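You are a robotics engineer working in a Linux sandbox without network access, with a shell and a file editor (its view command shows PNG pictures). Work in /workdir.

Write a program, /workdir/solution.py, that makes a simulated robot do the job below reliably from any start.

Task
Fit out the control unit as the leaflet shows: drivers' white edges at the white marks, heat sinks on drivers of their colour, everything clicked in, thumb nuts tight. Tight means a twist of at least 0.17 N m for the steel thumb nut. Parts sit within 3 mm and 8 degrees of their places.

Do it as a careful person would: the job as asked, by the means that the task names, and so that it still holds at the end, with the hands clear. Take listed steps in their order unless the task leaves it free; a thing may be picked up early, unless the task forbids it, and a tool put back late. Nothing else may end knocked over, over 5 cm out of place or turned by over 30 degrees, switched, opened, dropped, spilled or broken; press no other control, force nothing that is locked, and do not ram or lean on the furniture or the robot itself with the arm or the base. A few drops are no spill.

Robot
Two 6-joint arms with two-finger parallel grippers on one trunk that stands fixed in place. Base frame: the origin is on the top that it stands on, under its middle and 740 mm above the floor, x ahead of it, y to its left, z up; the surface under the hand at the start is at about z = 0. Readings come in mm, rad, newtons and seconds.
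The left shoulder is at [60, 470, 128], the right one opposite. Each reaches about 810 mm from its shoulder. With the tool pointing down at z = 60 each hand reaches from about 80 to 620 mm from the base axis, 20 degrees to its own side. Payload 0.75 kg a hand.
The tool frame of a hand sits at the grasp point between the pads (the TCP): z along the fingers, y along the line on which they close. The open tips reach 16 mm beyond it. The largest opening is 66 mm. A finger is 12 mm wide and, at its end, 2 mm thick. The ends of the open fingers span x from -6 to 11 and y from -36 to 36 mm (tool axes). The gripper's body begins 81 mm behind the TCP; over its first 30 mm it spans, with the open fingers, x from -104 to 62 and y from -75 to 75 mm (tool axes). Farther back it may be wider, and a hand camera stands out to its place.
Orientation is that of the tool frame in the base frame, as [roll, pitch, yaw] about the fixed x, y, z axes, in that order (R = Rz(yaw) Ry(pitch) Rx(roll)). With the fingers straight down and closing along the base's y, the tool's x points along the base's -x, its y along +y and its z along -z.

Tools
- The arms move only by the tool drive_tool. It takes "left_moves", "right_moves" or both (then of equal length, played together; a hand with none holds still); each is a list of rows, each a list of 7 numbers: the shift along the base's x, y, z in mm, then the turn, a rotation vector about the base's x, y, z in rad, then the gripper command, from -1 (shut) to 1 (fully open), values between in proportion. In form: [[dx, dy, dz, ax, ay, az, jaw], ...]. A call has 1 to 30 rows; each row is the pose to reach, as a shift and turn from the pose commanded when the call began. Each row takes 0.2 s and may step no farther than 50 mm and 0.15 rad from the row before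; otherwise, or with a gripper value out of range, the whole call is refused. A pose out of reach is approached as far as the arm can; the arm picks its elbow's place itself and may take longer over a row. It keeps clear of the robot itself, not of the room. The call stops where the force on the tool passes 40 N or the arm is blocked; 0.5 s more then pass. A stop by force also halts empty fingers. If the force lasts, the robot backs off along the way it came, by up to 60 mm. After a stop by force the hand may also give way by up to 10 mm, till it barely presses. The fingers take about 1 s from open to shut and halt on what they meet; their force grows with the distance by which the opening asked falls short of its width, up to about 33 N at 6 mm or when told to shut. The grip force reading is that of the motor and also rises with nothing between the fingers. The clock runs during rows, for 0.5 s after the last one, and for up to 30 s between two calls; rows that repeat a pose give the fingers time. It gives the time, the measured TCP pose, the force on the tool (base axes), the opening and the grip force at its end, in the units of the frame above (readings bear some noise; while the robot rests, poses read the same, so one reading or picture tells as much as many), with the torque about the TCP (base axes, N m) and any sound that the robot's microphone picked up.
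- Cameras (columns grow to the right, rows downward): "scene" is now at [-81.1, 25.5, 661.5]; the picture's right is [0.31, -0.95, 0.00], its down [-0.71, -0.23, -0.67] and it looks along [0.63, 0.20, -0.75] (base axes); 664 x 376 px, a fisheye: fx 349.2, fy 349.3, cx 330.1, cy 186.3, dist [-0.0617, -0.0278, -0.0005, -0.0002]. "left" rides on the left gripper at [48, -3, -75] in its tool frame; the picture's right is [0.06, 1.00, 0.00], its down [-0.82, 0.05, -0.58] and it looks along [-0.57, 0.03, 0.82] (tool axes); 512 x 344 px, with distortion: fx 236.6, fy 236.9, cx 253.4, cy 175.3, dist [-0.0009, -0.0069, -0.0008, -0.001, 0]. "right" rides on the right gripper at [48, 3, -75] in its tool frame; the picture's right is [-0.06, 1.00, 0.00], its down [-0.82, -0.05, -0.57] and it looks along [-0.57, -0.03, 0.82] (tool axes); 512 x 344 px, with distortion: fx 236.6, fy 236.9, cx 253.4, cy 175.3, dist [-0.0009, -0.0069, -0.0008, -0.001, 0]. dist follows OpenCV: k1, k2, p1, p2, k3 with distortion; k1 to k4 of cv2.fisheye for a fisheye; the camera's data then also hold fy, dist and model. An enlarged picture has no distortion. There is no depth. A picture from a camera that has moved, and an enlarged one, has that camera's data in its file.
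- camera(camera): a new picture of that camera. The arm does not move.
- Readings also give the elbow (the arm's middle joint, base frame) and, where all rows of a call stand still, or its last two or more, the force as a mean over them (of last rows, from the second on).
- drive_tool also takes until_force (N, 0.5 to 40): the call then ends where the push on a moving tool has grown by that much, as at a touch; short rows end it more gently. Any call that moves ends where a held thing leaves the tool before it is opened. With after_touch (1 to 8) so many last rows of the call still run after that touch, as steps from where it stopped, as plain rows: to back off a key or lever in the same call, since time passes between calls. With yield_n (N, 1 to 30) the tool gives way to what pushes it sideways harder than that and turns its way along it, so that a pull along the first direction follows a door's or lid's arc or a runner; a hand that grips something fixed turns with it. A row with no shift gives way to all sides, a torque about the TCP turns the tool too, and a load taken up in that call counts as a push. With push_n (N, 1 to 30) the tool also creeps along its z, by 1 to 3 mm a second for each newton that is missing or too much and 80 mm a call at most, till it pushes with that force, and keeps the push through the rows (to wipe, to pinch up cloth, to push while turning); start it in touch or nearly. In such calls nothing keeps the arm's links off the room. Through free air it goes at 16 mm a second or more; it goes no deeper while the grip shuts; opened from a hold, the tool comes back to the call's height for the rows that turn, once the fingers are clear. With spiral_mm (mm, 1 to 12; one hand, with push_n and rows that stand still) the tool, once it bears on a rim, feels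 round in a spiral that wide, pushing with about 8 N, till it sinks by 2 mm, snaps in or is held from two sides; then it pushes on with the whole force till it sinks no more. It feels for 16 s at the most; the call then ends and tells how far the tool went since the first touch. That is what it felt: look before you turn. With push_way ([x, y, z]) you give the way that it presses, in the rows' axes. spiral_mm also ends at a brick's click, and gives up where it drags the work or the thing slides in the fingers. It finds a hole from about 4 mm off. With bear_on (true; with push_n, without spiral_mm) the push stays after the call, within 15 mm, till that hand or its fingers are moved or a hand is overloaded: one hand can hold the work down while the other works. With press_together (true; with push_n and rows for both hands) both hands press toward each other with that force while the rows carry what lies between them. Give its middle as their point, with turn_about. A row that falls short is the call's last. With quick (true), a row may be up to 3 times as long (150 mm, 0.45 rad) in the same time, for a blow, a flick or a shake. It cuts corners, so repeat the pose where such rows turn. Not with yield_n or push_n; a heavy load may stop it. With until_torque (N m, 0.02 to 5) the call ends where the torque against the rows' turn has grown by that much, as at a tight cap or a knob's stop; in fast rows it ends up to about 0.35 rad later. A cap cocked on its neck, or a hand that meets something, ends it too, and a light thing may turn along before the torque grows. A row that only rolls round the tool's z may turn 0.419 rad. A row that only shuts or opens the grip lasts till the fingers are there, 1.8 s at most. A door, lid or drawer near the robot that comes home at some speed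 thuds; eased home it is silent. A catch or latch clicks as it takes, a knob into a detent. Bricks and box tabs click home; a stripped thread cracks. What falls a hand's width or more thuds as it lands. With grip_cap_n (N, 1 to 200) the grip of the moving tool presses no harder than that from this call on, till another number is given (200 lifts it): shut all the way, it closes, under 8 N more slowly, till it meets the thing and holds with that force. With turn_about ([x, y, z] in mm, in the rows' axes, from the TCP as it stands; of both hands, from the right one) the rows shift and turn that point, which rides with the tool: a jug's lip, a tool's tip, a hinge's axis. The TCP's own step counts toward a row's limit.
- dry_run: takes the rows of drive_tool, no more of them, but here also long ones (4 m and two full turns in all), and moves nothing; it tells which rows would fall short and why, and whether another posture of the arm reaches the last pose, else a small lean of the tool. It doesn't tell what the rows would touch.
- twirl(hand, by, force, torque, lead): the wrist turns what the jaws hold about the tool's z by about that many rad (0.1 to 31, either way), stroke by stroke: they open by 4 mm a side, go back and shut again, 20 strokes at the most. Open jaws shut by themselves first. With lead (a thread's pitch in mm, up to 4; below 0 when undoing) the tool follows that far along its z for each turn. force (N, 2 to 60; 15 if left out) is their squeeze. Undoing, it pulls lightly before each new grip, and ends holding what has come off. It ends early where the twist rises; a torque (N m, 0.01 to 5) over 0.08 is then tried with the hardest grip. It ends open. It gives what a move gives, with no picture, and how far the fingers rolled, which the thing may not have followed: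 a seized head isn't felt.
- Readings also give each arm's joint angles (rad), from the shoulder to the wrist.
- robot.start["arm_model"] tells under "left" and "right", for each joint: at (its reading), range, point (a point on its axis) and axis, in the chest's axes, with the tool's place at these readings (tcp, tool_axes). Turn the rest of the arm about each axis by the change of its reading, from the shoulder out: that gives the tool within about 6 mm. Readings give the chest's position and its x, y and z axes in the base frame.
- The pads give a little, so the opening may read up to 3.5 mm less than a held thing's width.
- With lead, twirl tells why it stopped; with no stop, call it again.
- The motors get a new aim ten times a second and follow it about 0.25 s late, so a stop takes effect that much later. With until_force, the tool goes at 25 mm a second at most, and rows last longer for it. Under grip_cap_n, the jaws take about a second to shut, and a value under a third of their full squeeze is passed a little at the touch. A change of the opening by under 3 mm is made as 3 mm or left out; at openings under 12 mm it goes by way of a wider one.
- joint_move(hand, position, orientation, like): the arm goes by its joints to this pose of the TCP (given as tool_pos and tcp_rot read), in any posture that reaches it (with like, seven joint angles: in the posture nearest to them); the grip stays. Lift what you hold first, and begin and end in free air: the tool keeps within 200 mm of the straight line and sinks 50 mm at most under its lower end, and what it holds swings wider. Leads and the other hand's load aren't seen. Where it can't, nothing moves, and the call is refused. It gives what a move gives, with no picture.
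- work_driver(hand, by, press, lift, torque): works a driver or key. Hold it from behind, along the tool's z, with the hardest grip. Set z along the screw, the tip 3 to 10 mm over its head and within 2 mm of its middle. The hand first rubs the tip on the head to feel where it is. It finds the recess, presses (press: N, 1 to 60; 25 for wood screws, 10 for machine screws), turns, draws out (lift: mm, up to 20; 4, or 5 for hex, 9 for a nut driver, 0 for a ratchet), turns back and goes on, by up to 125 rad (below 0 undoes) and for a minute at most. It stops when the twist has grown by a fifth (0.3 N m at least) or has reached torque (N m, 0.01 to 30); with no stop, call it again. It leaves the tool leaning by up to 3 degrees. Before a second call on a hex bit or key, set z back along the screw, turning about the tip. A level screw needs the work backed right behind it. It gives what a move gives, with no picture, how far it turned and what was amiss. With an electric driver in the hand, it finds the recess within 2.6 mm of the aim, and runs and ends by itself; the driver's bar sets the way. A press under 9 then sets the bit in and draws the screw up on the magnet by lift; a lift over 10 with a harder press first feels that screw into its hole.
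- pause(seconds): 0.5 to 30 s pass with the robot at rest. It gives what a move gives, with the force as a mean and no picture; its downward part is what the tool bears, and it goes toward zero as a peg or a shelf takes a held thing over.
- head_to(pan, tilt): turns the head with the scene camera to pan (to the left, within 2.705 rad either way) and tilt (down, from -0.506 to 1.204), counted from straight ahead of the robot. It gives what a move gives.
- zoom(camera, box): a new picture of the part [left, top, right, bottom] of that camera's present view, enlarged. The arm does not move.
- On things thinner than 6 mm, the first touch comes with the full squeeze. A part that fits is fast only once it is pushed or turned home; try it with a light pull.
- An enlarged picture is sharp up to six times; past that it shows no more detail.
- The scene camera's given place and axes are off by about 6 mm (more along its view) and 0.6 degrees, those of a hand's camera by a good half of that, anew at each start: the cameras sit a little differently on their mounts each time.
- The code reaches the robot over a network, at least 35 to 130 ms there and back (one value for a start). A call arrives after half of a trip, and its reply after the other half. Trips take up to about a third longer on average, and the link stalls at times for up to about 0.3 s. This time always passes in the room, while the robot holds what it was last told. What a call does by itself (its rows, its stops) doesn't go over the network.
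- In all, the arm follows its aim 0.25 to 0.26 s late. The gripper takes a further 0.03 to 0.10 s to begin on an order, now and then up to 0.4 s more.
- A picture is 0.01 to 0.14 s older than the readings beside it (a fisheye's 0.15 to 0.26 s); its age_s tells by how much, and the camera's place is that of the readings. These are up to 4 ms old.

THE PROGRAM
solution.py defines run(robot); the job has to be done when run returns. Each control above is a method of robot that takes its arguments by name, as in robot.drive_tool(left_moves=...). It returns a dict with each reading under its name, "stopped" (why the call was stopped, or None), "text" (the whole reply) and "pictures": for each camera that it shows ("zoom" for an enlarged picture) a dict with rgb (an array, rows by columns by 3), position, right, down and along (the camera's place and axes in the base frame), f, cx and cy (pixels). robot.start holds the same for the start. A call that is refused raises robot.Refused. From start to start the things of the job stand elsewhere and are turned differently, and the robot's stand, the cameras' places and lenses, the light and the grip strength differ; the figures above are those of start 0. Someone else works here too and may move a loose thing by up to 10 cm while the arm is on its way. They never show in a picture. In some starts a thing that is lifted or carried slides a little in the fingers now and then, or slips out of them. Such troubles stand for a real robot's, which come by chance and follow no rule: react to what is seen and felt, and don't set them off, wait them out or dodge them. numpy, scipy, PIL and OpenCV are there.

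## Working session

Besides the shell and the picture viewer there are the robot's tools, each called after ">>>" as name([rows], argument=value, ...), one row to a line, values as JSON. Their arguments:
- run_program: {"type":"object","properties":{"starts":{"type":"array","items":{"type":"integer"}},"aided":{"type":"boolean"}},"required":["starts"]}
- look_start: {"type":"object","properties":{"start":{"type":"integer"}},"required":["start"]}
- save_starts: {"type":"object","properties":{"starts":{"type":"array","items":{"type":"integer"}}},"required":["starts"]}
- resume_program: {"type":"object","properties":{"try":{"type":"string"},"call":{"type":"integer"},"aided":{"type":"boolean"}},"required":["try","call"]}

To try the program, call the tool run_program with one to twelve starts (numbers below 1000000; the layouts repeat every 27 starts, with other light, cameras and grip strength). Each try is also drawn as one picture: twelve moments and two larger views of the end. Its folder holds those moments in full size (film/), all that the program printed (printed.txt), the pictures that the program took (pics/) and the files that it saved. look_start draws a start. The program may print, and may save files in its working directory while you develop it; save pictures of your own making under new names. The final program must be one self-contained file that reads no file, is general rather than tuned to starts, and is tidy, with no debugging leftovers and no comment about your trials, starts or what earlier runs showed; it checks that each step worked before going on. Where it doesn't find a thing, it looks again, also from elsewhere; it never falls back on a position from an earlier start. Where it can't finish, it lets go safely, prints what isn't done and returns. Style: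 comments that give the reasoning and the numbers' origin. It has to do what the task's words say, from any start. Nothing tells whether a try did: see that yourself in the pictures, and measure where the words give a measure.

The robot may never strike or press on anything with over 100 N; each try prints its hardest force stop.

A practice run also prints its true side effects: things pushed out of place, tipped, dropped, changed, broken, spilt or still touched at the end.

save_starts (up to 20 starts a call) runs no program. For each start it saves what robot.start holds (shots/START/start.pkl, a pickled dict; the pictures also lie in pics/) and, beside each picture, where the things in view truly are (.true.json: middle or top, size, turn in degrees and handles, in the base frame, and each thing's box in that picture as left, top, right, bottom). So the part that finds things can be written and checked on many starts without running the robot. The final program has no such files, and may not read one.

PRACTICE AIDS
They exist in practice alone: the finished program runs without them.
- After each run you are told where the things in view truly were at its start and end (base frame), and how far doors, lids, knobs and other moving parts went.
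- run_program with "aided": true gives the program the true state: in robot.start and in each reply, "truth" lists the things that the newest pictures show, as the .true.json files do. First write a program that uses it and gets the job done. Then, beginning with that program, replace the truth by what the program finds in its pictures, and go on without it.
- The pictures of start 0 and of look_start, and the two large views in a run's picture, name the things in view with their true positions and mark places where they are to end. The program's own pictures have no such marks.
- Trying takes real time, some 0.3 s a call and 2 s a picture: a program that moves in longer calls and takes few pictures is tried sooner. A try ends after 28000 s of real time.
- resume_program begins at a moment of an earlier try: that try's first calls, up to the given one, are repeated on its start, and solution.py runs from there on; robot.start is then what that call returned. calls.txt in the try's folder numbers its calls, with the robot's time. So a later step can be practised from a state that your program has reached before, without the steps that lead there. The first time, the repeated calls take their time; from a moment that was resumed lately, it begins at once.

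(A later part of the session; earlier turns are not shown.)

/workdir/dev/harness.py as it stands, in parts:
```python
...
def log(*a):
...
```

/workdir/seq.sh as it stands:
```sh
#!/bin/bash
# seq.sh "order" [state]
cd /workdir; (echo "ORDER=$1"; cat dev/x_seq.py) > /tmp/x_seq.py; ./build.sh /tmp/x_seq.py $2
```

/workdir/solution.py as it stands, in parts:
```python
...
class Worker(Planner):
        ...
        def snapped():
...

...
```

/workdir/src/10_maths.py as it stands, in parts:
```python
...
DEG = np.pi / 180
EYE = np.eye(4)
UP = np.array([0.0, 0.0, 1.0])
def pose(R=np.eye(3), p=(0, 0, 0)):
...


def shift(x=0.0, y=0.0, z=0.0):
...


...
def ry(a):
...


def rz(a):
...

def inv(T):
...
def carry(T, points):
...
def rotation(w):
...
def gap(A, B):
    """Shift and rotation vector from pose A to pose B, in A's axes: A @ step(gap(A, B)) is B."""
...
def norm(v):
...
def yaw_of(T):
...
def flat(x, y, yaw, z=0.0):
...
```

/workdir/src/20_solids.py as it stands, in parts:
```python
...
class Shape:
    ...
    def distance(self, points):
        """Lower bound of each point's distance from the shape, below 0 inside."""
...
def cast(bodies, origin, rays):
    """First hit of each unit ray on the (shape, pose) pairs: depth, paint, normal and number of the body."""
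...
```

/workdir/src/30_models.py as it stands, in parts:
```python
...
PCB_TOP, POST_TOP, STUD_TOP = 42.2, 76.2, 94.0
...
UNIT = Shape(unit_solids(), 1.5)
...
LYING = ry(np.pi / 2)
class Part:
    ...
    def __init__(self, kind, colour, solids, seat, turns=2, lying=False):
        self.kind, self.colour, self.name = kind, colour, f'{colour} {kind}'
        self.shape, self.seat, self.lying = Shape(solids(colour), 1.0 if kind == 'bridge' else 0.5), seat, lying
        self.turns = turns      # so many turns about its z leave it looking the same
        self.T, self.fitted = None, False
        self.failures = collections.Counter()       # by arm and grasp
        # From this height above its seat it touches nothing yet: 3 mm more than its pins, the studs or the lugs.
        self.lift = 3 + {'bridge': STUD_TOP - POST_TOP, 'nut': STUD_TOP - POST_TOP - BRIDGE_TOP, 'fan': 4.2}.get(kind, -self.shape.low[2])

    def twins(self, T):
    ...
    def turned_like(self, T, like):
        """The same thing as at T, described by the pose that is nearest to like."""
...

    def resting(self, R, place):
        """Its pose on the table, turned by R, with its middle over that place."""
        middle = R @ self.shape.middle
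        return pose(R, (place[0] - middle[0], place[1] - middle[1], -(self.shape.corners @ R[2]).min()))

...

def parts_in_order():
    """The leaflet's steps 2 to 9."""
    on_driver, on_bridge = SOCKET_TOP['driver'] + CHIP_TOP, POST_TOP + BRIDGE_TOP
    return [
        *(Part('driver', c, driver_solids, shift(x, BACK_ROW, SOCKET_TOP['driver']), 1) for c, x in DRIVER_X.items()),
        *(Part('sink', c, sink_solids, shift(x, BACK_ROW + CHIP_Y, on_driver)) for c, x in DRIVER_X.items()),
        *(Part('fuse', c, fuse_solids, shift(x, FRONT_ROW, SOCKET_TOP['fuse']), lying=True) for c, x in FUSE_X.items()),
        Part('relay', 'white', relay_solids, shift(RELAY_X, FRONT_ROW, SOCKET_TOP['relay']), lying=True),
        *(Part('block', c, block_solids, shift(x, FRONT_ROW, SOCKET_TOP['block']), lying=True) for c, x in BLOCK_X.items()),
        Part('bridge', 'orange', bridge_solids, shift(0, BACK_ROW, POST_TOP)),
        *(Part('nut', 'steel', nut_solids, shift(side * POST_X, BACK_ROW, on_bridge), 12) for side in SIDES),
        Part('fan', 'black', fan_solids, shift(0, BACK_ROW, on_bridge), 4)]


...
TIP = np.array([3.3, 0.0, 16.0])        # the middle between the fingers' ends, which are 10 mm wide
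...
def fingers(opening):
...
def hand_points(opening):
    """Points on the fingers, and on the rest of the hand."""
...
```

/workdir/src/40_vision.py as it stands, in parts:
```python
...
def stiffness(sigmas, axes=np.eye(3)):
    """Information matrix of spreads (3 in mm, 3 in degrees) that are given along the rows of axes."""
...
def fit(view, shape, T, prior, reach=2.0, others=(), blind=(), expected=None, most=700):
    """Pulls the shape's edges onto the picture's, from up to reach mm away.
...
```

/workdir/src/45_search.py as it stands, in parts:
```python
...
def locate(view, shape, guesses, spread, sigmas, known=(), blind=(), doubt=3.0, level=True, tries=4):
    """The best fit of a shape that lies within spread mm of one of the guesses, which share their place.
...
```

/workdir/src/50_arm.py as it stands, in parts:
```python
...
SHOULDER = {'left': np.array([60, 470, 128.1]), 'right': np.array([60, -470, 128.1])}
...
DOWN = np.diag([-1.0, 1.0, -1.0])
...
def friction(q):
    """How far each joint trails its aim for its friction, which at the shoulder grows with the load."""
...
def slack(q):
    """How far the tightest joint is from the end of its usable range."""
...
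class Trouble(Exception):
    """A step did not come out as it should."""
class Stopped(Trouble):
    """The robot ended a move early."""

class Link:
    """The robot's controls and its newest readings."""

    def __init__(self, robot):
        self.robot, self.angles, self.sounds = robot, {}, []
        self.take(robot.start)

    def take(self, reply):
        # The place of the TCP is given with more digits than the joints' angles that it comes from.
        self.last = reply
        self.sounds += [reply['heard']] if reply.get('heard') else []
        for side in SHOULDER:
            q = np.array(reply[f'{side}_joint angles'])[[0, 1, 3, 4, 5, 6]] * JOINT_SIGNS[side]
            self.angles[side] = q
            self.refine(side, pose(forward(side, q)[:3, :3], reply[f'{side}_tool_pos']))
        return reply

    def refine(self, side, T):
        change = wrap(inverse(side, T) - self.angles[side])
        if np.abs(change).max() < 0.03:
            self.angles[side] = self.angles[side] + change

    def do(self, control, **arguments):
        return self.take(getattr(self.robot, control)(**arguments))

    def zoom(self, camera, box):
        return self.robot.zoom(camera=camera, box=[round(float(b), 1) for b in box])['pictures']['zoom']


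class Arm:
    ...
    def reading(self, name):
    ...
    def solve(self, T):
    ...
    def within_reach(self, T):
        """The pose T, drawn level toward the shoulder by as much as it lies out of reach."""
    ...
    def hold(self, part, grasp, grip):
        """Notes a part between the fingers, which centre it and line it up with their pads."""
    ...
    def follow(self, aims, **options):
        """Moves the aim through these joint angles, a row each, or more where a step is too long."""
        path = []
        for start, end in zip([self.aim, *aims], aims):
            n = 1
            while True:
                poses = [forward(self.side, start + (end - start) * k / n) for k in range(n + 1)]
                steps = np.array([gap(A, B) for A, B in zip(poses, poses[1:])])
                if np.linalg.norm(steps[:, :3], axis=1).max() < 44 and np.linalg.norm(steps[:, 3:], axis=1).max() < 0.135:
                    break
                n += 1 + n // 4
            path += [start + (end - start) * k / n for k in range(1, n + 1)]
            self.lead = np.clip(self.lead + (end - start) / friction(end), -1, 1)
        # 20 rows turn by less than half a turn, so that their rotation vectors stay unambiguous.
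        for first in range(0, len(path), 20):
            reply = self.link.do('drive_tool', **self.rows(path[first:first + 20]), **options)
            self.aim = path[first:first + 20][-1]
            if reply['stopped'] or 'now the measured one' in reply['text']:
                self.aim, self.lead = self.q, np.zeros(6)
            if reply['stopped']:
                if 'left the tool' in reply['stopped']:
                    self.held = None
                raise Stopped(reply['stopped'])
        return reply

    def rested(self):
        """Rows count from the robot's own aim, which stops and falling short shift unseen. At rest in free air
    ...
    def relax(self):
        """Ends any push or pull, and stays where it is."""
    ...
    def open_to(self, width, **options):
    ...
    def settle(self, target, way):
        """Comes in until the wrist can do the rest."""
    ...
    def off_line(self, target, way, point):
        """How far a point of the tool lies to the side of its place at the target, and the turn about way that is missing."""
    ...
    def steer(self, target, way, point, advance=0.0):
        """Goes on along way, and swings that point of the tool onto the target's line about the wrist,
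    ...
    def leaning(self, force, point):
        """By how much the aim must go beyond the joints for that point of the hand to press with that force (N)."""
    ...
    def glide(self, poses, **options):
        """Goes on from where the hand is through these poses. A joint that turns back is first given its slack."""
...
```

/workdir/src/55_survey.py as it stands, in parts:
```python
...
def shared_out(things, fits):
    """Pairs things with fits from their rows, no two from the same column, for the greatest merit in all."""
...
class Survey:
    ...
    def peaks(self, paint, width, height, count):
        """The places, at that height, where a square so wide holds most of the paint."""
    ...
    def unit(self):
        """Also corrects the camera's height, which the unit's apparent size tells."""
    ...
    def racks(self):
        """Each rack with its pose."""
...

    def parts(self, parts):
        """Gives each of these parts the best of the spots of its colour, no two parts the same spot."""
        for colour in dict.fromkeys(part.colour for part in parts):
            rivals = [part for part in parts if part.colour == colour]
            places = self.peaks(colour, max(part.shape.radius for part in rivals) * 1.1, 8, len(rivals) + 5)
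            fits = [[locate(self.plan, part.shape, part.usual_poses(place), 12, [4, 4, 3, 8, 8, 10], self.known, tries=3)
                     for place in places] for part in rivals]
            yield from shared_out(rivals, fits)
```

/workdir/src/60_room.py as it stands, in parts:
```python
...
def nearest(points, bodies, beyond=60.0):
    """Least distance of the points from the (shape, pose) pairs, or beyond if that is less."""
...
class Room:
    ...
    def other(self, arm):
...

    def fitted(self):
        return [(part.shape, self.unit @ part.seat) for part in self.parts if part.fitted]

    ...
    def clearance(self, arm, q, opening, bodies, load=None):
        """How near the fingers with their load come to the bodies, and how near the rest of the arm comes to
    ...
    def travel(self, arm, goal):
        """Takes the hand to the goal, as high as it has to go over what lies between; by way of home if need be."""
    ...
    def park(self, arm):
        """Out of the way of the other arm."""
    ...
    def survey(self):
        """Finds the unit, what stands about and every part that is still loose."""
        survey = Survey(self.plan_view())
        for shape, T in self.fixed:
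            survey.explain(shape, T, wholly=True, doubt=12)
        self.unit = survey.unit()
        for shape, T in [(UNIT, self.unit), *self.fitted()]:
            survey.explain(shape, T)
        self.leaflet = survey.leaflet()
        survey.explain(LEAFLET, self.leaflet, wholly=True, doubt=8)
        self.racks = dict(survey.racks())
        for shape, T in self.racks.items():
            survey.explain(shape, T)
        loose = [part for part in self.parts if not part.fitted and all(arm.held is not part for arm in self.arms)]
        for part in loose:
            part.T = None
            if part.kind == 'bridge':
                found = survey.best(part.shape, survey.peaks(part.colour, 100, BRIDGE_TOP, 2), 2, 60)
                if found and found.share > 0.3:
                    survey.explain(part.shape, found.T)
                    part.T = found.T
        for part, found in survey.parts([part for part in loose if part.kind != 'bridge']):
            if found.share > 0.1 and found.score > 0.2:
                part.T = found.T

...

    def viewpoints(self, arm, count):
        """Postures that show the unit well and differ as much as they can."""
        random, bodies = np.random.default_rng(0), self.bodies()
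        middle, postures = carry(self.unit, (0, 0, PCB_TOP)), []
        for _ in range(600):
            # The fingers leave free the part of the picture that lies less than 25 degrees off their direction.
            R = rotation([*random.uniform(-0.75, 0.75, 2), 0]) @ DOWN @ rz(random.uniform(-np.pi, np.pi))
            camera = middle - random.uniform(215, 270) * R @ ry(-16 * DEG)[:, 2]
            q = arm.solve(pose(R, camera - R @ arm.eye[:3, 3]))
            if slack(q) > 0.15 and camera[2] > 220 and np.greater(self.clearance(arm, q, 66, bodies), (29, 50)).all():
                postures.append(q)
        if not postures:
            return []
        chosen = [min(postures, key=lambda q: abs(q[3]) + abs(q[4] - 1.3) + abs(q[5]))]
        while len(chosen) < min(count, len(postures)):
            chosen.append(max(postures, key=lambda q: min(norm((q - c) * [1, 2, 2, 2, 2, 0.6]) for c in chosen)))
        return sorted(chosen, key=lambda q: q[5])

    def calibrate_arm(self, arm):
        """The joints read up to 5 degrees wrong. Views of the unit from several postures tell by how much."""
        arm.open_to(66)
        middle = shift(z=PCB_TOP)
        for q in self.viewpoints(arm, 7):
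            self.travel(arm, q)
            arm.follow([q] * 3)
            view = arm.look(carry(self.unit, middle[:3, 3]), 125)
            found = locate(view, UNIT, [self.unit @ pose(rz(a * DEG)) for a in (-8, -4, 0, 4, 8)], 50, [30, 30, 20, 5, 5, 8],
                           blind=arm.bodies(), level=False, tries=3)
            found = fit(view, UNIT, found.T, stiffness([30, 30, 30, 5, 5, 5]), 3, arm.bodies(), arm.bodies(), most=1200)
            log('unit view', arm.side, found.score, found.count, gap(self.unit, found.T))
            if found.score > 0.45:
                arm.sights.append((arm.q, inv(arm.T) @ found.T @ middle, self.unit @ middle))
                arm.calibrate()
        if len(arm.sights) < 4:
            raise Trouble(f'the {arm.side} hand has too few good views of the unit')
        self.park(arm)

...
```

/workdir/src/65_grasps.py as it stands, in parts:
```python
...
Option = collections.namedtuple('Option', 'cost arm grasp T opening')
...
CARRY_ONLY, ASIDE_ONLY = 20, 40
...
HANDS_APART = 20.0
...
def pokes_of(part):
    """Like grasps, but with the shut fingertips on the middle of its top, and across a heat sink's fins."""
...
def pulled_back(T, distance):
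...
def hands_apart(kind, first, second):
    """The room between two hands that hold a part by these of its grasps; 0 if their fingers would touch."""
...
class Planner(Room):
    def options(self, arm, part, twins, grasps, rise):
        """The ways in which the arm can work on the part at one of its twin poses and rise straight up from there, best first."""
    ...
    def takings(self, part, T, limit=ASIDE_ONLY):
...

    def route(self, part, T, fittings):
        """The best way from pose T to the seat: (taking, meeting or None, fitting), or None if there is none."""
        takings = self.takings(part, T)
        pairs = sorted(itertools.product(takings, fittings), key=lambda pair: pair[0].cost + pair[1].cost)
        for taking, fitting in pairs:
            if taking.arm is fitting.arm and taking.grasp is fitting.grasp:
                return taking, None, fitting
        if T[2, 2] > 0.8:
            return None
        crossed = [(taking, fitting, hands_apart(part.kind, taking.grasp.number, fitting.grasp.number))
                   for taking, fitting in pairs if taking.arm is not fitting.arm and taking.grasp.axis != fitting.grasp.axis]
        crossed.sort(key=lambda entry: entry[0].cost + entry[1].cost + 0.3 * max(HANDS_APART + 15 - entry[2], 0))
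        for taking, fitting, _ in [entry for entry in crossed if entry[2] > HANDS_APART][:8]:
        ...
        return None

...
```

```bash
cd /workdir && python3 - <<'E'
p='src/30_models.py'; s=open(p).read()
a=s.index("    def resting(self, R, place):"); b=s.index("def parts_in_order")
s=s[:a]+'''    def resting(self, R, spot):
        """Its pose when it is turned by R and rests on the level of that spot, with its middle over it."""
        middle = R @ self.shape.middle
        return pose(R, (spot[0] - middle[0], spot[1] - middle[1], spot[2] - (self.shape.corners @ R[2]).min()))

    def usual_poses(self, spot):
        yaws = np.arange(0, 360 / (1 if self.lying else self.turns), 6 if self.kind == 'bridge' else 15) * DEG
        return [self.resting(rz(yaw) @ (LYING if self.lying else np.eye(3)), spot) for yaw in yaws]

    def any_poses(self, spot):
        """Rotations some 25 degrees apart."""
        ups = [(0, 0), (np.pi, 0)] + [(lean * DEG, a) for lean, n in ((25, 6), (55, 10), (90, 12), (135, 8))
                                      for a in np.arange(0, 2 * np.pi / self.turns - 0.01, 2 * np.pi / n)]
        return [self.resting(rz(yaw) @ ry(lean) @ rz(a), spot) for lean, a in ups for yaw in np.arange(0, 360, 24) * DEG]


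def spot_under(place, unit_pose):
    """The spot on the table, or on the unit's board, under a place."""
    on_unit = (np.abs(carry(inv(unit_pose), place)[:2]) < UNIT.high[:2]).all()
    return np.array([place[0], place[1], PCB_TOP * on_unit])


'''+s[b:]
s=s.replace("        self.failures = collections.Counter()       # by arm and grasp\n","        self.hints = []                             # places where it may be\n        self.failures = collections.Counter()       # by arm and grasp\n")
open(p,'w').write(s)

p='src/55_survey.py'; s=open(p).read()
a=s.index("    def parts(self, parts):")
s=s[:a]+'''    def parts(self, parts, unit_pose):
        """Gives each of these parts the best of the spots of its colour, no two parts the same spot."""
        origin = self.plan.origin
        for colour in dict.fromkeys(part.colour for part in parts):
            rivals, spots = [part for part in parts if part.colour == colour], []
            for place in self.peaks(colour, max(part.shape.radius for part in rivals) * 1.1, 8, len(rivals) + 5):
                # What shows against the unit's top has fallen onto it.
                higher = spot_under(place + (origin - place) * PCB_TOP / (origin[2] - 8), unit_pose)
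                spots.append(higher if higher[2] else place * [1, 1, 0])
            fits = [[locate(self.plan, part.shape, part.usual_poses(spot), 12, [4, 4, 3, 8, 8, 10], self.known, tries=3)
                     for spot in spots] for part in rivals]
            for part in rivals:
                part.hints = part.hints[:1] + spots[:len(rivals) + 2]
            yield from shared_out(rivals, fits)
'''
open(p,'w').write(s)

p='src/60_room.py'; s=open(p).read()
s=s.replace("if part.kind != 'bridge']):","if part.kind != 'bridge'], self.unit):")
a=s.index("    def viewpoints(self, arm, count):"); b=s.index("        chosen = [min(postures")
s=s[:a]+'''    def viewpoints(self, arm, point, distance, count):
        """Postures that show a point well from about that distance and differ as much as they can."""
        random, bodies, postures = np.random.default_rng(0), self.bodies(), []
        for _ in range(600):
            # The fingers leave free the part of the picture that lies less than 25 degrees off their direction.
            R = rotation([*random.uniform(-0.75, 0.75, 2), 0]) @ DOWN @ rz(random.uniform(-np.pi, np.pi))
            camera = point - random.uniform(0.89, 1.11) * distance * R @ ry(-16 * DEG)[:, 2]
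            q = arm.solve(pose(R, camera - R @ arm.eye[:3, 3]))
            if slack(q) > 0.15 and camera[2] > point[2] + 0.73 * distance and np.greater(self.clearance(arm, q, 66, bodies), (29, 50)).all():
                if cast(bodies, camera, unit(point - camera)[None])[0][0] > norm(point - camera) - 35:
                    postures.append(q)
        if not postures:
            return []
'''+s[b:]
s=s.replace("self.viewpoints(arm, 7)","self.viewpoints(arm, carry(self.unit, middle[:3, 3]), 243, 7)")
open(p,'w').write(s)

p='src/50_arm.py'; s=open(p).read()
s=s.replace('''            if reply['stopped']:
                if 'left the tool' in reply['stopped']:
                    self.held = None
                raise Stopped(reply['stopped'])
        return reply
''','''            self.check(reply)
        return reply

    def check(self, reply):
        # The thinnest part, a fuse, keeps the fingers more than 3 mm apart.
        if self.held and self.jaw == -1 and (self.opening < 1.5 or 'left the tool' in (reply['stopped'] or '')):
            part, self.held = self.held, None
            part.hints = [carry(self.T @ self.grip, part.shape.middle)]
            raise Trouble(f'the {part.name} has slipped out of the {self.side} hand')
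        if reply['stopped']:
            raise Stopped(reply['stopped'])
''')
open(p,'w').write(s)

p='src/65_grasps.py'; s=open(p).read()
a=s.index("    def route(self, part, T, fittings):")
s=s[:a]+'''    def route(self, part, takings, fittings):
        """The best way from one of the takings to the seat: (taking, meeting or None, fitting), or None if there is none."""
        pairs = sorted(itertools.product(takings, fittings), key=lambda pair: pair[0].cost + pair[1].cost)
        for taking, fitting in pairs:
            if taking.arm is fitting.arm and taking.grasp is fitting.grasp:
                return taking, None, fitting
        # What stands upright is better laid down within the other arm's reach than passed on in the air.
        crossed = [(taking, fitting, hands_apart(part.kind, taking.grasp.number, fitting.grasp.number)) for taking, fitting in pairs
                   if taking.arm is not fitting.arm and taking.grasp.axis != fitting.grasp.axis and not taking.grasp.upright]
        crossed.sort(key=lambda entry: entry[0].cost + entry[1].cost + 0.3 * max(HANDS_APART + 15 - entry[2], 0))
        for taking, fitting, _ in [entry for entry in crossed if entry[2] > HANDS_APART][:8]:
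            meeting = self.meeting(part, taking.arm, taking.grasp, fitting.arm, fitting.grasp)
            if meeting is not None:
                return taking, meeting, fitting
        return None

    def free_poses(self, part, T):
        """Poses on free spots between the arms: on the side that is lowest at T, then on those it usually lies on."""
        bodies, found = self.bodies(but=part), []
        upper = np.abs(T[2, :3]).argmax()
        sides = [(upper, np.sign(T[2, upper]))] + ([(0, 1), (0, -1)] if part.lying else [(2, 1)])
        for axis, sign in dict.fromkeys(sides):
            level, rests = Rotation.align_vectors([UP], [sign * T[:3, axis]])[0].as_matrix() @ T[:3, :3], []
            for yaw in np.arange(12) * np.pi / 6:
                spots = []
                for x, y in itertools.product(range(120, 440, 25), range(-200, 201, 25)):
                    rest = part.resting(rz(yaw) @ level, (x, y, 0))
                    room = nearest(carry(rest, part.shape.edge_at[::25]), bodies, 45)
                    if room > 12:
                        spots.append((np.hypot(x - 180, 2.5 * y) / 10 - room + norm(gap(T, rest)[3:]), rest))
                spots.sort(key=lambda entry: entry[0])
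                rests += spots[:24:8]
            found.append([rest for _, rest in sorted(rests, key=lambda entry: entry[0])])
        return [rest for rests in found for rest in rests]

    def detour(self, part, takings, fittings):
        """A way to take the part and to lay it down where a route begins, or failing that anywhere: (taking, laying) or None."""
        anywhere = None
        for rest in self.free_poses(part, takings[0].T) if takings else ():
            ways = [(taking, laying) for taking in takings[:40]
                    for laying in self.options(taking.arm, part, [rest @ inv(takings[0].T) @ taking.T], [taking.grasp], 8)]
            if ways:
                way = min(ways, key=lambda way: way[0].cost + way[1].cost)
                anywhere = anywhere or way
                if self.route(part, self.takings(part, rest), fittings):
                    return way
        return anywhere
'''
open(p,'w').write(s)
E
cat > src/70_skills.py <<'E'

# ------------------------------------------------------------------ seeing, taking and fitting a part

GOOD = 0.45     # least share of its edges that a thing must show to count as seen; true fits show 0.6 to 0.9


class Watcher(Planner):
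    """Looks at things from close by, with the hands' cameras."""

    def near(self, point, distance, but=None):
        return [(shape, T) for shape, T in self.bodies(but) if shape.distance(carry(inv(T), [point]))[0] < distance]

    def see_loose(self, arm, part, spread, place=None):
        """Finds a loose part within so many mm of where it is thought to be, or of that place."""
        middle = carry(part.T, part.shape.middle) if place is None else place
        view, hand = arm.look(middle, part.shape.radius + spread + 4), arm.bodies()
        for shape, T in self.racks.items():
            if spread > 15 and nearest(middle[None], [(shape, T)]) < 40:
                others = [(p.shape, p.T) for p in self.parts if p.T is not None and not p.fitted]
                found = fit(view, shape, T, stiffness([6, 6, 1.5, 0.3, 0.3, 2], T[:3, :3]), 6, others + hand, hand)
                log('  rack', found.score, found.count, gap(T, found.T))
                if found.score > GOOD and found.count > 60:
                    self.racks[shape] = flat(*found.T[:2, 3], yaw_of(found.T))
        known, spot = self.near(middle, 100 + spread, but=part), spot_under(middle, self.unit)
        propped = nearest(middle[None], known, 200) < part.shape.radius + max(spread - 20, 5)
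        best = None
        for guesses in ([part.T], part.usual_poses(spot), part.any_poses(spot))[spread > 15:]:
            if best and best.score > (0.68 if propped else 0.55):
                break
            sigmas = [4, 4, 4, 12, 12, 12] if propped or best else [4, 4, 1.5, 1, 1, 10]
            found = locate(view, part.shape, guesses, spread, sigmas, known, hand, tries=4 + len(guesses) // 50)
            for _ in range(2):
                found.T = fit(view, part.shape, found.T, stiffness(sigmas, found.T[:3, :3]), 1.0, known + hand, hand).T
            found.score = fit(view, part.shape, found.T, stiffness([0.1] * 6), 0.1, known + hand, hand).score
            log('  see', part.name, len(guesses), found.score, found.share, carry(found.T, part.shape.middle), 'moved', carry(found.T, part.shape.middle) - middle,
                'tilt', np.arccos(np.abs(found.T[2, :3]).max()) / DEG)
            if best is None or found.score > best.score + 0.04:
                best = found
        if best.score < GOOD or best.share < 0.08:
            return False
        part.T = best.T if part.T is None else part.turned_like(best.T, part.T)
        return True

    def inspect(self, part, place, spread):
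        """Goes and looks for the part within so many mm of a place."""
        place = spot_under(place, self.unit) + [0, 0, 8]
        for arm in sorted(self.arms, key=lambda arm: norm(place - SHOULDER[arm.side])):
            for q in self.viewpoints(arm, place, 140 + part.shape.radius + spread, 1) if arm.held is None else ():
                self.park(self.other(arm))
                arm.open_to(66)
                self.travel(arm, q)
                arm.follow([q] * 3)
                return self.see_loose(arm, part, spread, place)
        return False

    def search(self, part):
        """Looks for a part that the scene camera has missed: where there are hints of it, on the racks and
        the unit, where it shows badly, and at last all over the table."""
        places = [(hint, 45) for hint in part.hints]
        for shape, T in [*self.racks.items(), (UNIT, self.unit)]:
            places += [(carry(T, (x, 0, 0)), 60) for x in (0, 80, -80)]
        grid = [np.array([x, y, 0.0]) for x in range(0, 601, 150) for y in range(-600, 601, 150)]
        last = part.hints[0] if part.hints else np.zeros(3)
        places += [(place, 90) for place in sorted(grid, key=lambda place: norm(place - last)) if nearest(place[None], self.fixed) > 0]
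        if not any(self.inspect(part, place, spread) for place, spread in places):
            raise Trouble(f'the {part.name} is nowhere to be seen')

    def see_held(self, arm, view=None):
        """Finds how the part sits between the fingers. It may have slid along the pads and turned about the line between them."""
        part, T, hand = arm.held, arm.T, arm.bodies()[:1]
        view = view or arm.look(carry(T @ arm.grip, part.shape.corners), 10)
        expected, known = T @ arm.taken, self.near(T[:3, 3], 150) + hand
        prior = stiffness([1.5, 0.7, 0.8, 1.5, 3, 1.5], arm.taken[:3, :3])

        def turned(angle):
            return T @ shift(*TIP) @ pose(ry(angle * DEG)) @ shift(*-TIP) @ arm.taken

        # Seen from one side, a pose that is turned and nearer fits almost as well as the true one. So each look
        # starts afresh from the grip as it was taken, and another grip has to fit clearly better.
        best = fit(view, part.shape, expected, prior, 1.2, known, hand)
        log('  held', part.name, best.score, best.count, gap(inv(arm.taken), inv(best.T) @ T) / [1, 1, 1, DEG, DEG, DEG], 'opening', arm.opening)
        if best.score < 0.6:
            fits = [fit(view, part.shape, turned(a), prior / 4, 2.5, known, hand, expected) for a in (0, -7, 7)]
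            fits.append(locate(view, part.shape, [turned(a) for a in range(-40, 41, 8)], 8, [3, 3, 3, 6, 6, 6], known, hand, level=False))
            again = max((fit(view, part.shape, found.T, prior, 1.0, known, hand) for found in fits), key=lambda f: f.score)
            log('  held again', again.score, again.count, gap(inv(arm.taken), inv(again.T) @ T) / [1, 1, 1, DEG, DEG, DEG])
            if again.score > max(best.score + 0.15, 0.5) and again.count > 0.6 * best.count:
                best = again
                arm.hold(part, arm.grasp, part.turned_like(inv(T) @ best.T, arm.taken))
        arm.grip = part.turned_like(inv(T) @ best.T, arm.taken) if best.score > 0.25 else arm.taken

    def see_unit(self, arm, view):
        """Finds the unit from the piece of it in the view."""
        expected, hand = flat(*self.unit[:2, 3], yaw_of(self.unit)), arm.bodies()
        found = fit(view, UNIT, self.unit, stiffness([3, 3, 0.7, 0.2, 0.2, 1]), 2.5, self.fitted() + hand, hand, expected, 1000)
        if found.score < 0.55:
            again = fit(view, UNIT, self.unit, stiffness([8, 8, 2, 0.5, 0.5, 3]), 8, self.fitted() + hand, hand, expected, 1000)
            found = max(found, again, key=lambda f: f.score)
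        log('  unit', found.score, found.count, gap(self.unit, found.T) / [1, 1, 1, DEG, DEG, DEG], 'z', found.T[2, 3])
        if found.score < 0.35:
            raise Lost('the unit is not where it was')
        self.unit = found.T

    def see_seated(self, arm, part, seat):
        """The pose of a part that was let go of in its seat, or None if it isn't near there."""
        view = arm.look(carry(self.unit @ seat, part.shape.corners), 16)
        self.see_unit(arm, view)
        hand = arm.bodies()
        others = [(UNIT, self.unit), *self.fitted(), *hand]
        found = max((fit(view, part.shape, self.unit @ shift(z=height) @ seat, stiffness([1, 1, 2, 4, 4, 3]), 1.5, others, hand)
                     for height in (0, 2.5, part.lift - 3)), key=lambda f: f.score)
        log('  seated', part.name, found.score, found.count, gap(self.unit @ seat, found.T) / [1, 1, 1, DEG, DEG, DEG])
        return found.T if found.score > 0.4 else None


class Worker(Watcher):
    """Handles the parts."""

    def close_on(self, arm, part, T, grasp, look):
        """Brings the open fingers round the part at T and shuts them. look() gives its pose from close by."""
        # The tips stop 6 mm short of the part's nearest corner for the last look.
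        short = TIP[2] - carry(inv(grasp.T), part.shape.corners[np.linalg.norm(part.shape.corners - grasp.T[:3, 3], axis=1) < 50])[:, 2].min(initial=0) + 6
        for _ in range(3):
            way = (T @ grasp.T)[:3, 2]
            arm.settle(pulled_back(T @ grasp.T, short), way)
            T = look()
            miss = gap(arm.T @ shift(*TIP), pulled_back(T @ grasp.T, short) @ shift(*TIP))
            if norm(miss[:2]) < 3.0 and norm(miss[3:5]) < 4 * DEG and abs(miss[5]) < 6 * DEG:
                break
        target, opening = T @ grasp.T, arm.opening

        def to_go():
            return (carry(target, TIP) - carry(arm.T, TIP)) @ way

        for _ in range(3):
            miss, turn = arm.off_line(target, way, TIP)
            if norm(miss) > 0.7 or abs(turn) > 1 * DEG:
                arm.steer(target, way, TIP)
        for spare in (3.0, 0.3):
            arm.steer(target, way, TIP, max(to_go() - spare, 0))
        if to_go() > 1.2:
            arm.steer(target, way, TIP, min(to_go(), 3))
        log('  at part', gap(T @ grasp.T, arm.T) / [1, 1, 1, DEG, DEG, DEG], arm.reading('force'))
        if to_go() > 2.5:
            self.let_go(arm, opening, -way)
            raise Trouble(f'the fingers do not get round the {part.name}')
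        arm.open_to(0)
        log('  shut', arm.opening, arm.reading('gripper_force'), gap(T @ grasp.T, arm.T) / [1, 1, 1, DEG, DEG, DEG])
        # The pads give by up to 3.5 mm.
        if not max(grasp.width - (4.5 if grasp.cost < ASIDE_ONLY else 12), 1.5) < arm.opening < grasp.width + 2:
            shut = arm.opening
            self.let_go(arm, opening, -way)
            raise Trouble(f'the fingers shut to {shut} mm on the {part.name}')
        arm.hold(part, grasp, inv(arm.T) @ T)

    def approach(self, option, part):
        """Goes to where the option begins and looks at the part. Tells whether the option is still good."""
        arm, grasp = option.arm, option.grasp
        part.T = option.T
        self.park(self.other(arm))
        arm.open_to(min(option.opening + 20, 66))
        self.travel(arm, arm.solve(arm.within_reach(pulled_back(part.T @ grasp.T, 45))))
        arm.follow([arm.aim] * 2)
        if not self.see_loose(arm, part, 25):
            raise Lost(f'the {part.name} is not where it was')
        again = self.options(arm, part, [part.T], [grasp], 8)
        return bool(again) and again[0].cost < option.cost + 4 and norm(gap(option.T, part.T)[3:]) < 20 * DEG

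    def take(self, option, part):
        arm = option.arm

        def look():
            if not self.see_loose(arm, part, 4):
                raise Lost(f'the {part.name} is not where it was')
            return part.T

        part.failures[arm.side, option.grasp.number] += 1
        arm.open_to(option.opening)
        self.close_on(arm, part, part.T, option.grasp, look)
        start = arm.T
        arm.glide([shift(z=z) @ start for z in (2, 5, 9, 15, 25)])
        part.failures[arm.side, option.grasp.number] -= 1
        self.see_held(arm)

    def let_go(self, arm, opening, way):
        """Opens the fingers and draws them off along way."""
        arm.held = None
        arm.open_to(opening)
        start = arm.T
        arm.glide([shift(*way * d) @ start for d in (2, 5, 9, 15, 25, 40, 40)])
        arm.rested()

    def lay_down(self, option):
        arm, part = option.arm, option.arm.held

        def target(height):
            return shift(z=height) @ option.T @ inv(arm.grip)

        def lowest():
            return min(carry(arm.T @ arm.grip, part.shape.corners)[:, 2].min(), carry(arm.T, hand_points(round(arm.opening))[0])[:, 2].min())

        self.park(self.other(arm))
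        self.travel(arm, arm.solve(arm.within_reach(target(30))))
        arm.settle(target(10), -UP)
        self.see_held(arm)
        for spare in (3, 0):
            start = arm.T
            arm.glide([shift(z=-d * max(lowest() - spare, 0)) @ start for d in (0.5, 1)])
        part.T = part.resting(option.T[:3, :3], carry(arm.T @ arm.grip, part.shape.middle) * [1, 1, 0])
        self.let_go(arm, option.opening, UP)

    def hand_over(self, giver, meeting, option):
        """The other hand takes the part from the giver at the meeting pose, by the option's grasp."""
        part, taker, grasp = giver.held, option.arm, option.grasp
        error = EYE     # the two arms' calibrations differ by a little

        def look(spread):
            nonlocal error
            giver.check(self.link.last)
            expected = error @ giver.T @ giver.grip
            view, own = taker.look(carry(expected, part.shape.middle), part.shape.radius + spread + 8), taker.bodies()
            theirs, held = giver.bodies()
            found = fit(view, theirs[0], error @ theirs[1], stiffness([spread] * 3 + [0.5] * 3), spread, [(part.shape, expected), *own], own)
            log('  giver', found.score, found.count, gap(error @ theirs[1], found.T) / [1, 1, 1, DEG, DEG, DEG])
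            if found.score > 0.35:
                error = found.T @ inv(theirs[1])
            hands = [(theirs[0], error @ theirs[1]), *own]
            found = fit(view, part.shape, error @ held[1], stiffness([1, 1, 1, 1.5, 1.5, 1.5]), 2, hands, hands)
            log('  given', found.score, found.count, gap(error @ held[1], found.T) / [1, 1, 1, DEG, DEG, DEG])
            if found.score < 0.3:
                raise Trouble(f'the {taker.side} hand does not see the {part.name}')
            return found.T

        self.park(taker)
        self.travel(giver, giver.solve(meeting @ inv(giver.grip)))
        giver.follow([giver.aim] * 3)
        self.see_held(giver)
        taker.open_to(max(grasp.width + 12, 15))
        T = giver.T @ giver.grip
        self.travel(taker, taker.solve(pulled_back(T @ grasp.T, 55)))
        taker.follow([taker.aim] * 2)
        self.close_on(taker, part, look(6), grasp, lambda: look(2))
        self.let_go(giver, giver.grasp.width + 12, -giver.T[:3, 2])
        taker.glide([pulled_back(taker.T, d) for d in (5, 15, 30)])
        self.see_held(taker)

    def line_up(self, arm, seat):
        """Brings the held part to just above its seat, which is given in the unit's frame."""
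        part = arm.held

        def target(height):
            return self.unit @ shift(z=height) @ seat @ inv(arm.grip)

        def look():
            nonlocal seat
            view = arm.look(carry(self.unit @ seat, [(0, 0, 0), (0, 0, part.lift + 15)]), part.shape.radius + 16)
            self.see_unit(arm, view)
            self.see_held(arm, view)
            if not self.still_fits(arm, seat):
                raise Trouble(f'the {part.name} has slid in the fingers')
            log('  miss', gap(self.unit @ shift(z=part.lift) @ seat, arm.T @ arm.grip) / [1, 1, 1, DEG, DEG, DEG])
            return gap(self.unit @ shift(z=part.lift) @ seat, arm.T @ arm.grip)

        self.park(self.other(arm))
        self.travel(arm, arm.solve(arm.within_reach(target(part.lift + 30))))
        arm.settle(target(part.lift + 8), -UP)
        miss, askew = look(), 2 * DEG
        for _ in range(6):
            if norm(miss[:2]) > 3.0 or norm(miss[3:5]) > askew:
                arm.settle(target(part.lift + 8), -UP)
                askew += 1 * DEG
            else:
                arm.steer(target(0), -UP, arm.grip[:3, 3], max(miss[2], 0))
                aside, turn = arm.off_line(target(0), -UP, arm.grip[:3, 3])
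                if norm(aside) + abs(turn) * part.shape.radius > 0.4:
                    arm.steer(target(0), -UP, arm.grip[:3, 3])
            miss = look()
            if norm(miss[:2]) + abs(miss[5]) * part.shape.radius < 0.7 and miss[2] < 2.5:
                return

    def still_fits(self, arm, seat):
        """Whether the part can be set in as it is now held; the last 2.5 mm can be pressed afterwards."""
        return self.options(arm, arm.held, [self.unit @ shift(z=2.5) @ seat], [arm.grasp._replace(T=inv(arm.grip))], arm.held.lift)

    def press(self, arm, point, forces):
        """Presses down at that point, harder step by step, until something snaps."""
        base, heard = arm.q + friction(arm.q) * [0, 1, 0, 0, 0, 0], len(self.link.sounds)
        for force in forces:
            try:
                arm.follow([base + arm.leaning(-UP * force, point)] * 3)
            except Stopped:
                break
            log('    press', force, arm.reading('force'), carry(arm.T, TIP))
            if self.link.snapped(heard) or norm(arm.reading('force')) > 35:
                break

    def height(self, arm, seat):
        log('  height', gap(self.unit @ seat, arm.T @ arm.grip) / [1, 1, 1, DEG, DEG, DEG], arm.reading('force'))
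        return gap(self.unit @ seat, arm.T @ arm.grip)[2]

    def lower(self, arm, seat, levels):
        for level in levels:
            arm.steer(self.unit @ seat @ inv(arm.grip), -UP, arm.grip[:3, 3], float(np.clip(self.height(arm, seat) - level, 0, 5)))

    def feel_in(self, arm, seat):
        """Lowers the part past the rim of its seat, and feels round for the way in if it bears on the rim."""
        heard, rim = len(self.link.sounds), arm.held.lift - 3
        self.lower(arm, seat, (rim + 0.5, rim - 2.5))
        if rim and not self.link.snapped(heard):
            self.press(arm, carry(arm.T, arm.grip[:3, 3]), (4, 8))
            if self.height(arm, seat) > rim - 2:
                arm.relax()
                try:
                    arm.follow([arm.aim] * 2, push_n=12, spiral_mm=3, push_way=[0, 0, -1])
                except Stopped:
                    pass

    def click_in(self, option, seat):
        arm, part, heard = option.arm, option.arm.held, len(self.link.sounds)
        self.feel_in(arm, seat)
        if not self.link.snapped(heard):
            self.press(arm, carry(arm.T, arm.grip[:3, 3]), (8, 13, 18, 22, 26, 30))
        arm.relax()
        self.height(arm, seat)
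        part.T = self.unit @ seat
        self.let_go(arm, option.opening, UP)
        log('  sounds', self.link.sounds[heard:])
        T = self.see_seated(arm, part, seat)
        if not self.link.snapped(heard) and T is not None and norm(gap(part.T, T)[:2]) < 2 and gap(part.T, T)[2] < max(part.lift - 4, 3.5):
            pokes = [o for a in self.arms for o in self.options(a, part, part.twins(part.T), pokes_of(part), 12)]
            if pokes:
                self.poke(min(pokes, key=lambda o: o.cost + 5 * (o.arm is not arm)))
        if not self.link.snapped(heard):
            part.T = part.T if T is None else T
            raise Trouble(f'the {part.name} has not clicked in')

    def poke(self, option):
        """Presses a part down with the shut fingertips."""
        arm, target = option.arm, option.T @ option.grasp.T
        self.park(self.other(arm))
        self.travel(arm, arm.solve(arm.within_reach(shift(z=30) @ target)))
        arm.open_to(0)
        arm.settle(shift(z=12) @ target, -UP)
        for spare in (5, 1):
            arm.steer(target, -UP, TIP, max((carry(arm.T, TIP) - carry(target, TIP))[2] - spare, 0))
        self.press(arm, carry(arm.T, TIP), (4, 10, 16, 21, 26, 30))
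        arm.relax()
        self.let_go(arm, 0, UP)

    def set_on_studs(self, option, seat):
        arm, part = option.arm, option.arm.held
        self.feel_in(arm, seat)
        self.lower(arm, seat, (10, 6, 2, -1))
        self.press(arm, carry(arm.T, arm.grip[:3, 3]), (4, 8))
        arm.relax()
        self.height(arm, seat)
        part.T = self.unit @ seat
        self.let_go(arm, option.opening, UP)
        T = self.see_seated(arm, part, seat)
        if T is None or np.abs(carry(inv(part.T) @ T, part.shape.corners) - part.shape.corners).max() > 3:
            part.T = part.T if T is None else T
            raise Trouble(f'the {part.name} has not gone down on the studs')
E
cat > src/90_job.py <<'E'

# ------------------------------------------------------------------ the job

class Job(Worker):
    def plan(self, part):
        """A route to the part's seat, or else a detour that begins with its first entry, or None."""
        fittings = [option for arm in self.arms for option in self.fittings(arm, part)]
        return self.route(part, self.takings(part, part.T), fittings) or self.detour(part, self.takings(part, part.T, np.inf), fittings)

    def fetch(self, part):
        """Takes the part up, and passes it on if it has to be turned."""
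        plan = None if part.T is None else self.plan(part)
        if plan is None:
            if part.T is None or not self.inspect(part, carry(part.T, part.shape.middle), 25):
                self.search(part)
            plan = self.plan(part)
        for _ in range(3):
            if plan is None:
                raise Trouble(f'no hand can take the {part.name} where it lies')
            log('PLAN', part.name, len(plan), plan[0].arm.side, plan[0].grasp.axis, plan[0].grasp.cost, plan[0].cost, plan[-1].arm.side, plan[-1].grasp.cost, plan[-1].cost)
            if self.approach(plan[0], part):
                break
            plan = self.plan(part)
        else:
            raise Trouble(f'the {part.name} looks different from each side')
        self.take(plan[0], part)
        if len(plan) == 2:
            self.put_aside(plan[0].arm)
        elif plan[1] is not None:
            self.hand_over(plan[0].arm, plan[1], plan[2])

    def put_aside(self, arm):
        """Lays the held part down where it can be taken better."""
        part = arm.held
        held = Option(0, arm, arm.grasp._replace(T=inv(arm.grip)), arm.T @ arm.grip, arm.opening)
        detour = self.detour(part, [held], [option for hand in self.arms for option in self.fittings(hand, part)])
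        if detour is None:
            raise Trouble(f'there is no room to lay the {part.name} down')
        log('ASIDE', part.name, detour[1].T[:3, 3])
        self.lay_down(detour[1])

    def deliver(self, arm):
        """Fits the held part if the way it is held allows that."""
        part = arm.held
        fittings = self.fittings(arm, part, [arm.grasp]) if arm.grasp.upright and arm.grasp.cost < CARRY_ONLY else []
        fittings = [option for option in fittings if self.still_fits(arm, inv(self.unit) @ option.T)]
        if not fittings:
            return self.put_aside(arm)
        seat = inv(self.unit) @ fittings[0].T
        self.line_up(arm, seat)
        {'bridge': self.set_on_studs}.get(part.kind, self.click_in)(fittings[0], seat)
        part.fitted = True

    def back_off(self):
        """After a mishap, takes both hands away from whatever they may be touching."""
        for arm in sorted(self.arms, key=lambda arm: arm.held is not None):
            arm.relax()
            if arm.T[2, 3] < 230:
                start = arm.T
                way = UP if arm.held else -start[:3, 2]
                arm.glide([shift(*way * d) @ start for d in (3, 8, 15, 30, 30)])
            arm.rested()

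    def install(self, part):
        mishap = None
        for _ in range(10):
            try:
                if mishap:
                    self.back_off()
                    if isinstance(mishap, Lost) or (part.T is None and not self.holder(part)):
                        self.survey()
                    mishap = None
                if not self.holder(part):
                    self.fetch(part)
                if self.holder(part):
                    self.deliver(self.holder(part))
            except Trouble as trouble:
                log('TROUBLE', trouble)
                mishap = trouble
            if part.fitted:
                return
        raise mishap or Trouble(f'the {part.name} cannot be brought to its place')
E
python3 - <<'E'
p='/workdir/src/50_arm.py'; s=open(p).read()
s=s.replace('''class Link:
''','''class Lost(Trouble):
    """A thing is not where it was thought to be."""


class Link:
''')
s=s.replace('''    def do(self, control''','''    def snapped(self, since):
        return any('snap' in sound or 'click' in sound for sound in self.sounds[since:])

    def do(self, control''')
open(p,'w').write(s)
p='/workdir/src/60_room.py'; s=open(p).read()
s=s.replace('''    def fitted(self):''','''    def holder(self, part):
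        return next((arm for arm in self.arms if arm.held is part), None)

    def fitted(self):''').replace("and all(arm.held is not part for arm in self.arms)]","and not self.holder(part)]")
open(p,'w').write(s)
p='/workdir/src/70_skills.py'; s=open(p).read()
s=s.replace("            nonlocal seat\n","")
open(p,'w').write(s)
E
./seq.sh "[12,11,14]" runs/020_start1/state_272.pkl
```

```text
2010 solution.py
```

>>> resume_program(try="020_start1", call=272)

```text
start 1: the program ran to its end; ended at 3695 s after 2149 calls; force stops 0; side effects: none; picture: runs/025_start1/film.png
truly, at the start (base frame, mm): control unit middle [314.0, 46.0, 47.0], turned -174.0 degrees; fan bridge middle [384.0, 280.0, 7.0], turned -92.0 degrees; red motor driver middle [166.0, 261.0, 7.0], turned -22.0 degrees; green motor driver middle [180.0, 460.0, 7.0], turned 167.0 degrees; blue motor driver middle [147.0, 182.0, 7.0], turned -118.0 degrees; purple motor driver middle [97.0, 348.0, 7.0], turned 133.0 degrees; red heat sink middle [297.0, 353.0, 7.0], turned 80.0 degrees; green heat sink middle [240.0, 157.0, 7.0], turned -134.0 degrees; blue heat sink middle [221.0, 452.0, 7.0], turned 165.0 degrees; purple heat sink middle [308.0, 150.0, 7.0], turned -20.0 degrees; red blade fuse middle [366.0, -286.0, 3.0], turned 149.0 degrees; blue blade fuse middle [340.0, -93.0, 3.0], turned -143.0 degrees; yellow blade fuse middle [186.0, -63.0, 3.0], turned -167.0 degrees; relay middle [217.0, -302.0, 15.0], turned -95.0 degrees; green terminal block middle [127.0, -354.0, 6.0], turned -167.0 degrees; orange terminal block middle [152.0, -196.0, 6.0], turned 56.0 degrees
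truly, at the end (base frame, mm): control unit middle [314.0, 48.0, 47.0], turned -174.0 degrees; fan bridge middle [384.0, 280.0, 7.0], turned -92.0 degrees; red motor driver middle [370.0, 32.0, 52.0], turned -174.0 degrees; green motor driver middle [334.0, 28.0, 52.0], turned -175.0 degrees; blue motor driver middle [147.0, 182.0, 7.0], turned -118.0 degrees; purple motor driver middle [97.0, 348.0, 7.0], turned 133.0 degrees; red heat sink middle [370.0, 31.0, 65.0], turned -174.0 degrees; blue heat sink middle [221.0, 452.0, 7.0], turned 165.0 degrees; red blade fuse middle [380.0, 87.0, 56.0], turned 6.0 degrees; blue blade fuse middle [340.0, -93.0, 3.0], turned -143.0 degrees; yellow blade fuse middle [186.0, -63.0, 3.0], turned -167.0 degrees; relay middle [217.0, -302.0, 15.0], turned -95.0 degrees; green terminal block middle [274.0, 74.0, 57.0], turned 6.0 degrees; orange terminal block middle [152.0, -196.0, 6.0], turned 56.0 degrees; steel thumb nut middle [391.0, -172.0, 7.0], turned 92.0 degrees; steel thumb nut middle [438.0, -214.0, 7.0], turned -66.0 degrees
387]   travel right 1 19 30
[2389]   travel left 1 20 30
[2392]   see white relay 24 0.34 0.56 [ 456.14 -100.52   48.36] moved [ 156.14 -100.52   -1.84] tilt 11.02
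[2392]   see white relay 300 0.3 0.64 [ 449.46 -100.62   56.77] moved [ 149.46 -100.62    6.57] tilt 25.92
[2393]   travel left 1 10 30
[2396]   see white relay 24 0.0 0.0 [534.9   48.42   7.  ] moved [84.9  48.42 -1.  ] tilt 0.0
[2396]   see white relay 300 0.27 0.05 [ 487.62 -170.47   12.75] moved [  37.62 -170.47    4.75] tilt 37.89
[2396]   travel left 1 22 30
[2399]   travel right 1 20 30
[2402]   see white relay 24 0.15 0.41 [ -43.96 -685.86    6.15] moved [-43.96 -85.86  -1.85] tilt 7.7
[2402]   see white relay 300 0.23 0.5 [ -47.47 -684.51   16.04] moved [-47.47 -84.51   8.04] tilt 44.16
[2403]   travel right 1 34 30
[2407]   see white relay 24 0.12 0.27 [-132.36    2.81    7.37] moved [-132.36  152.81   -0.63] tilt 0.12
[2407]   see white relay 300 0.19 0.42 [-126.36  -20.69   17.85] moved [-126.36  129.31    9.85] tilt 38.07
[2407]   travel right 1 19 30
[2409]   travel left 1 21 30
[2413]   see white relay 24 0.0 0.0 [230.32  45.48   7.  ] moved [80.32 45.48 -1.  ] tilt 0.0
[2413]   see white relay 300 0.0 0.0 [  70.21 -102.97   20.24] moved [ -79.79 -102.97   12.24] tilt 45.0
[2414]   travel left 1 10 30
[2417]   see white relay 24 0.0 0.0 [248.27  72.16   7.  ] moved [-51.73 -77.84  -1.  ] tilt 0.0
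[2417]   see white relay 300 0.0 0.0 [238.71  64.43  17.93] moved [-61.29 -85.57   9.93] tilt 25.0
[2418]   travel left 1 10 30
[2421]   see white relay 24 0.0 0.06 [539.86 159.19   7.  ] moved [89.86  9.19 -1.  ] tilt 0.0
[2421]   see white relay 300 0.57 0.16 [359.45 112.51  14.7 ] moved [-90.55 -37.49   6.7 ] tilt 29.1
[2421] TROUBLE no hand can take the white relay where it lies
Traceback (most recent call last):
  File "solution.py", line 2001, in harness
    body(room)
    ~~~~^^^^^^
  File "solution.py", line 2009, in body
    room.install(room.parts[k]); room.link.do('pause',seconds=.5); checkpoint(room,room.parts[k].name)
    ~~~~~~~~~~~~^^^^^^^^^^^^^^^
  File "solution.py", line 1943, in install
    raise mishap or Trouble(f'the {part.name} cannot be brought to its place')
  File "solution.py", line 1935, in install
    self.fetch(part)
    ~~~~~~~~~~^^^^^^
  File "solution.py", line 1880, in fetch
    raise Trouble(f'no hand can take the {part.name} where it lies')
<run_path>.Trouble: no hand can take the white relay where it lies

[2421] END real 2145.41 cpu 533.88 sim 3694.6
```

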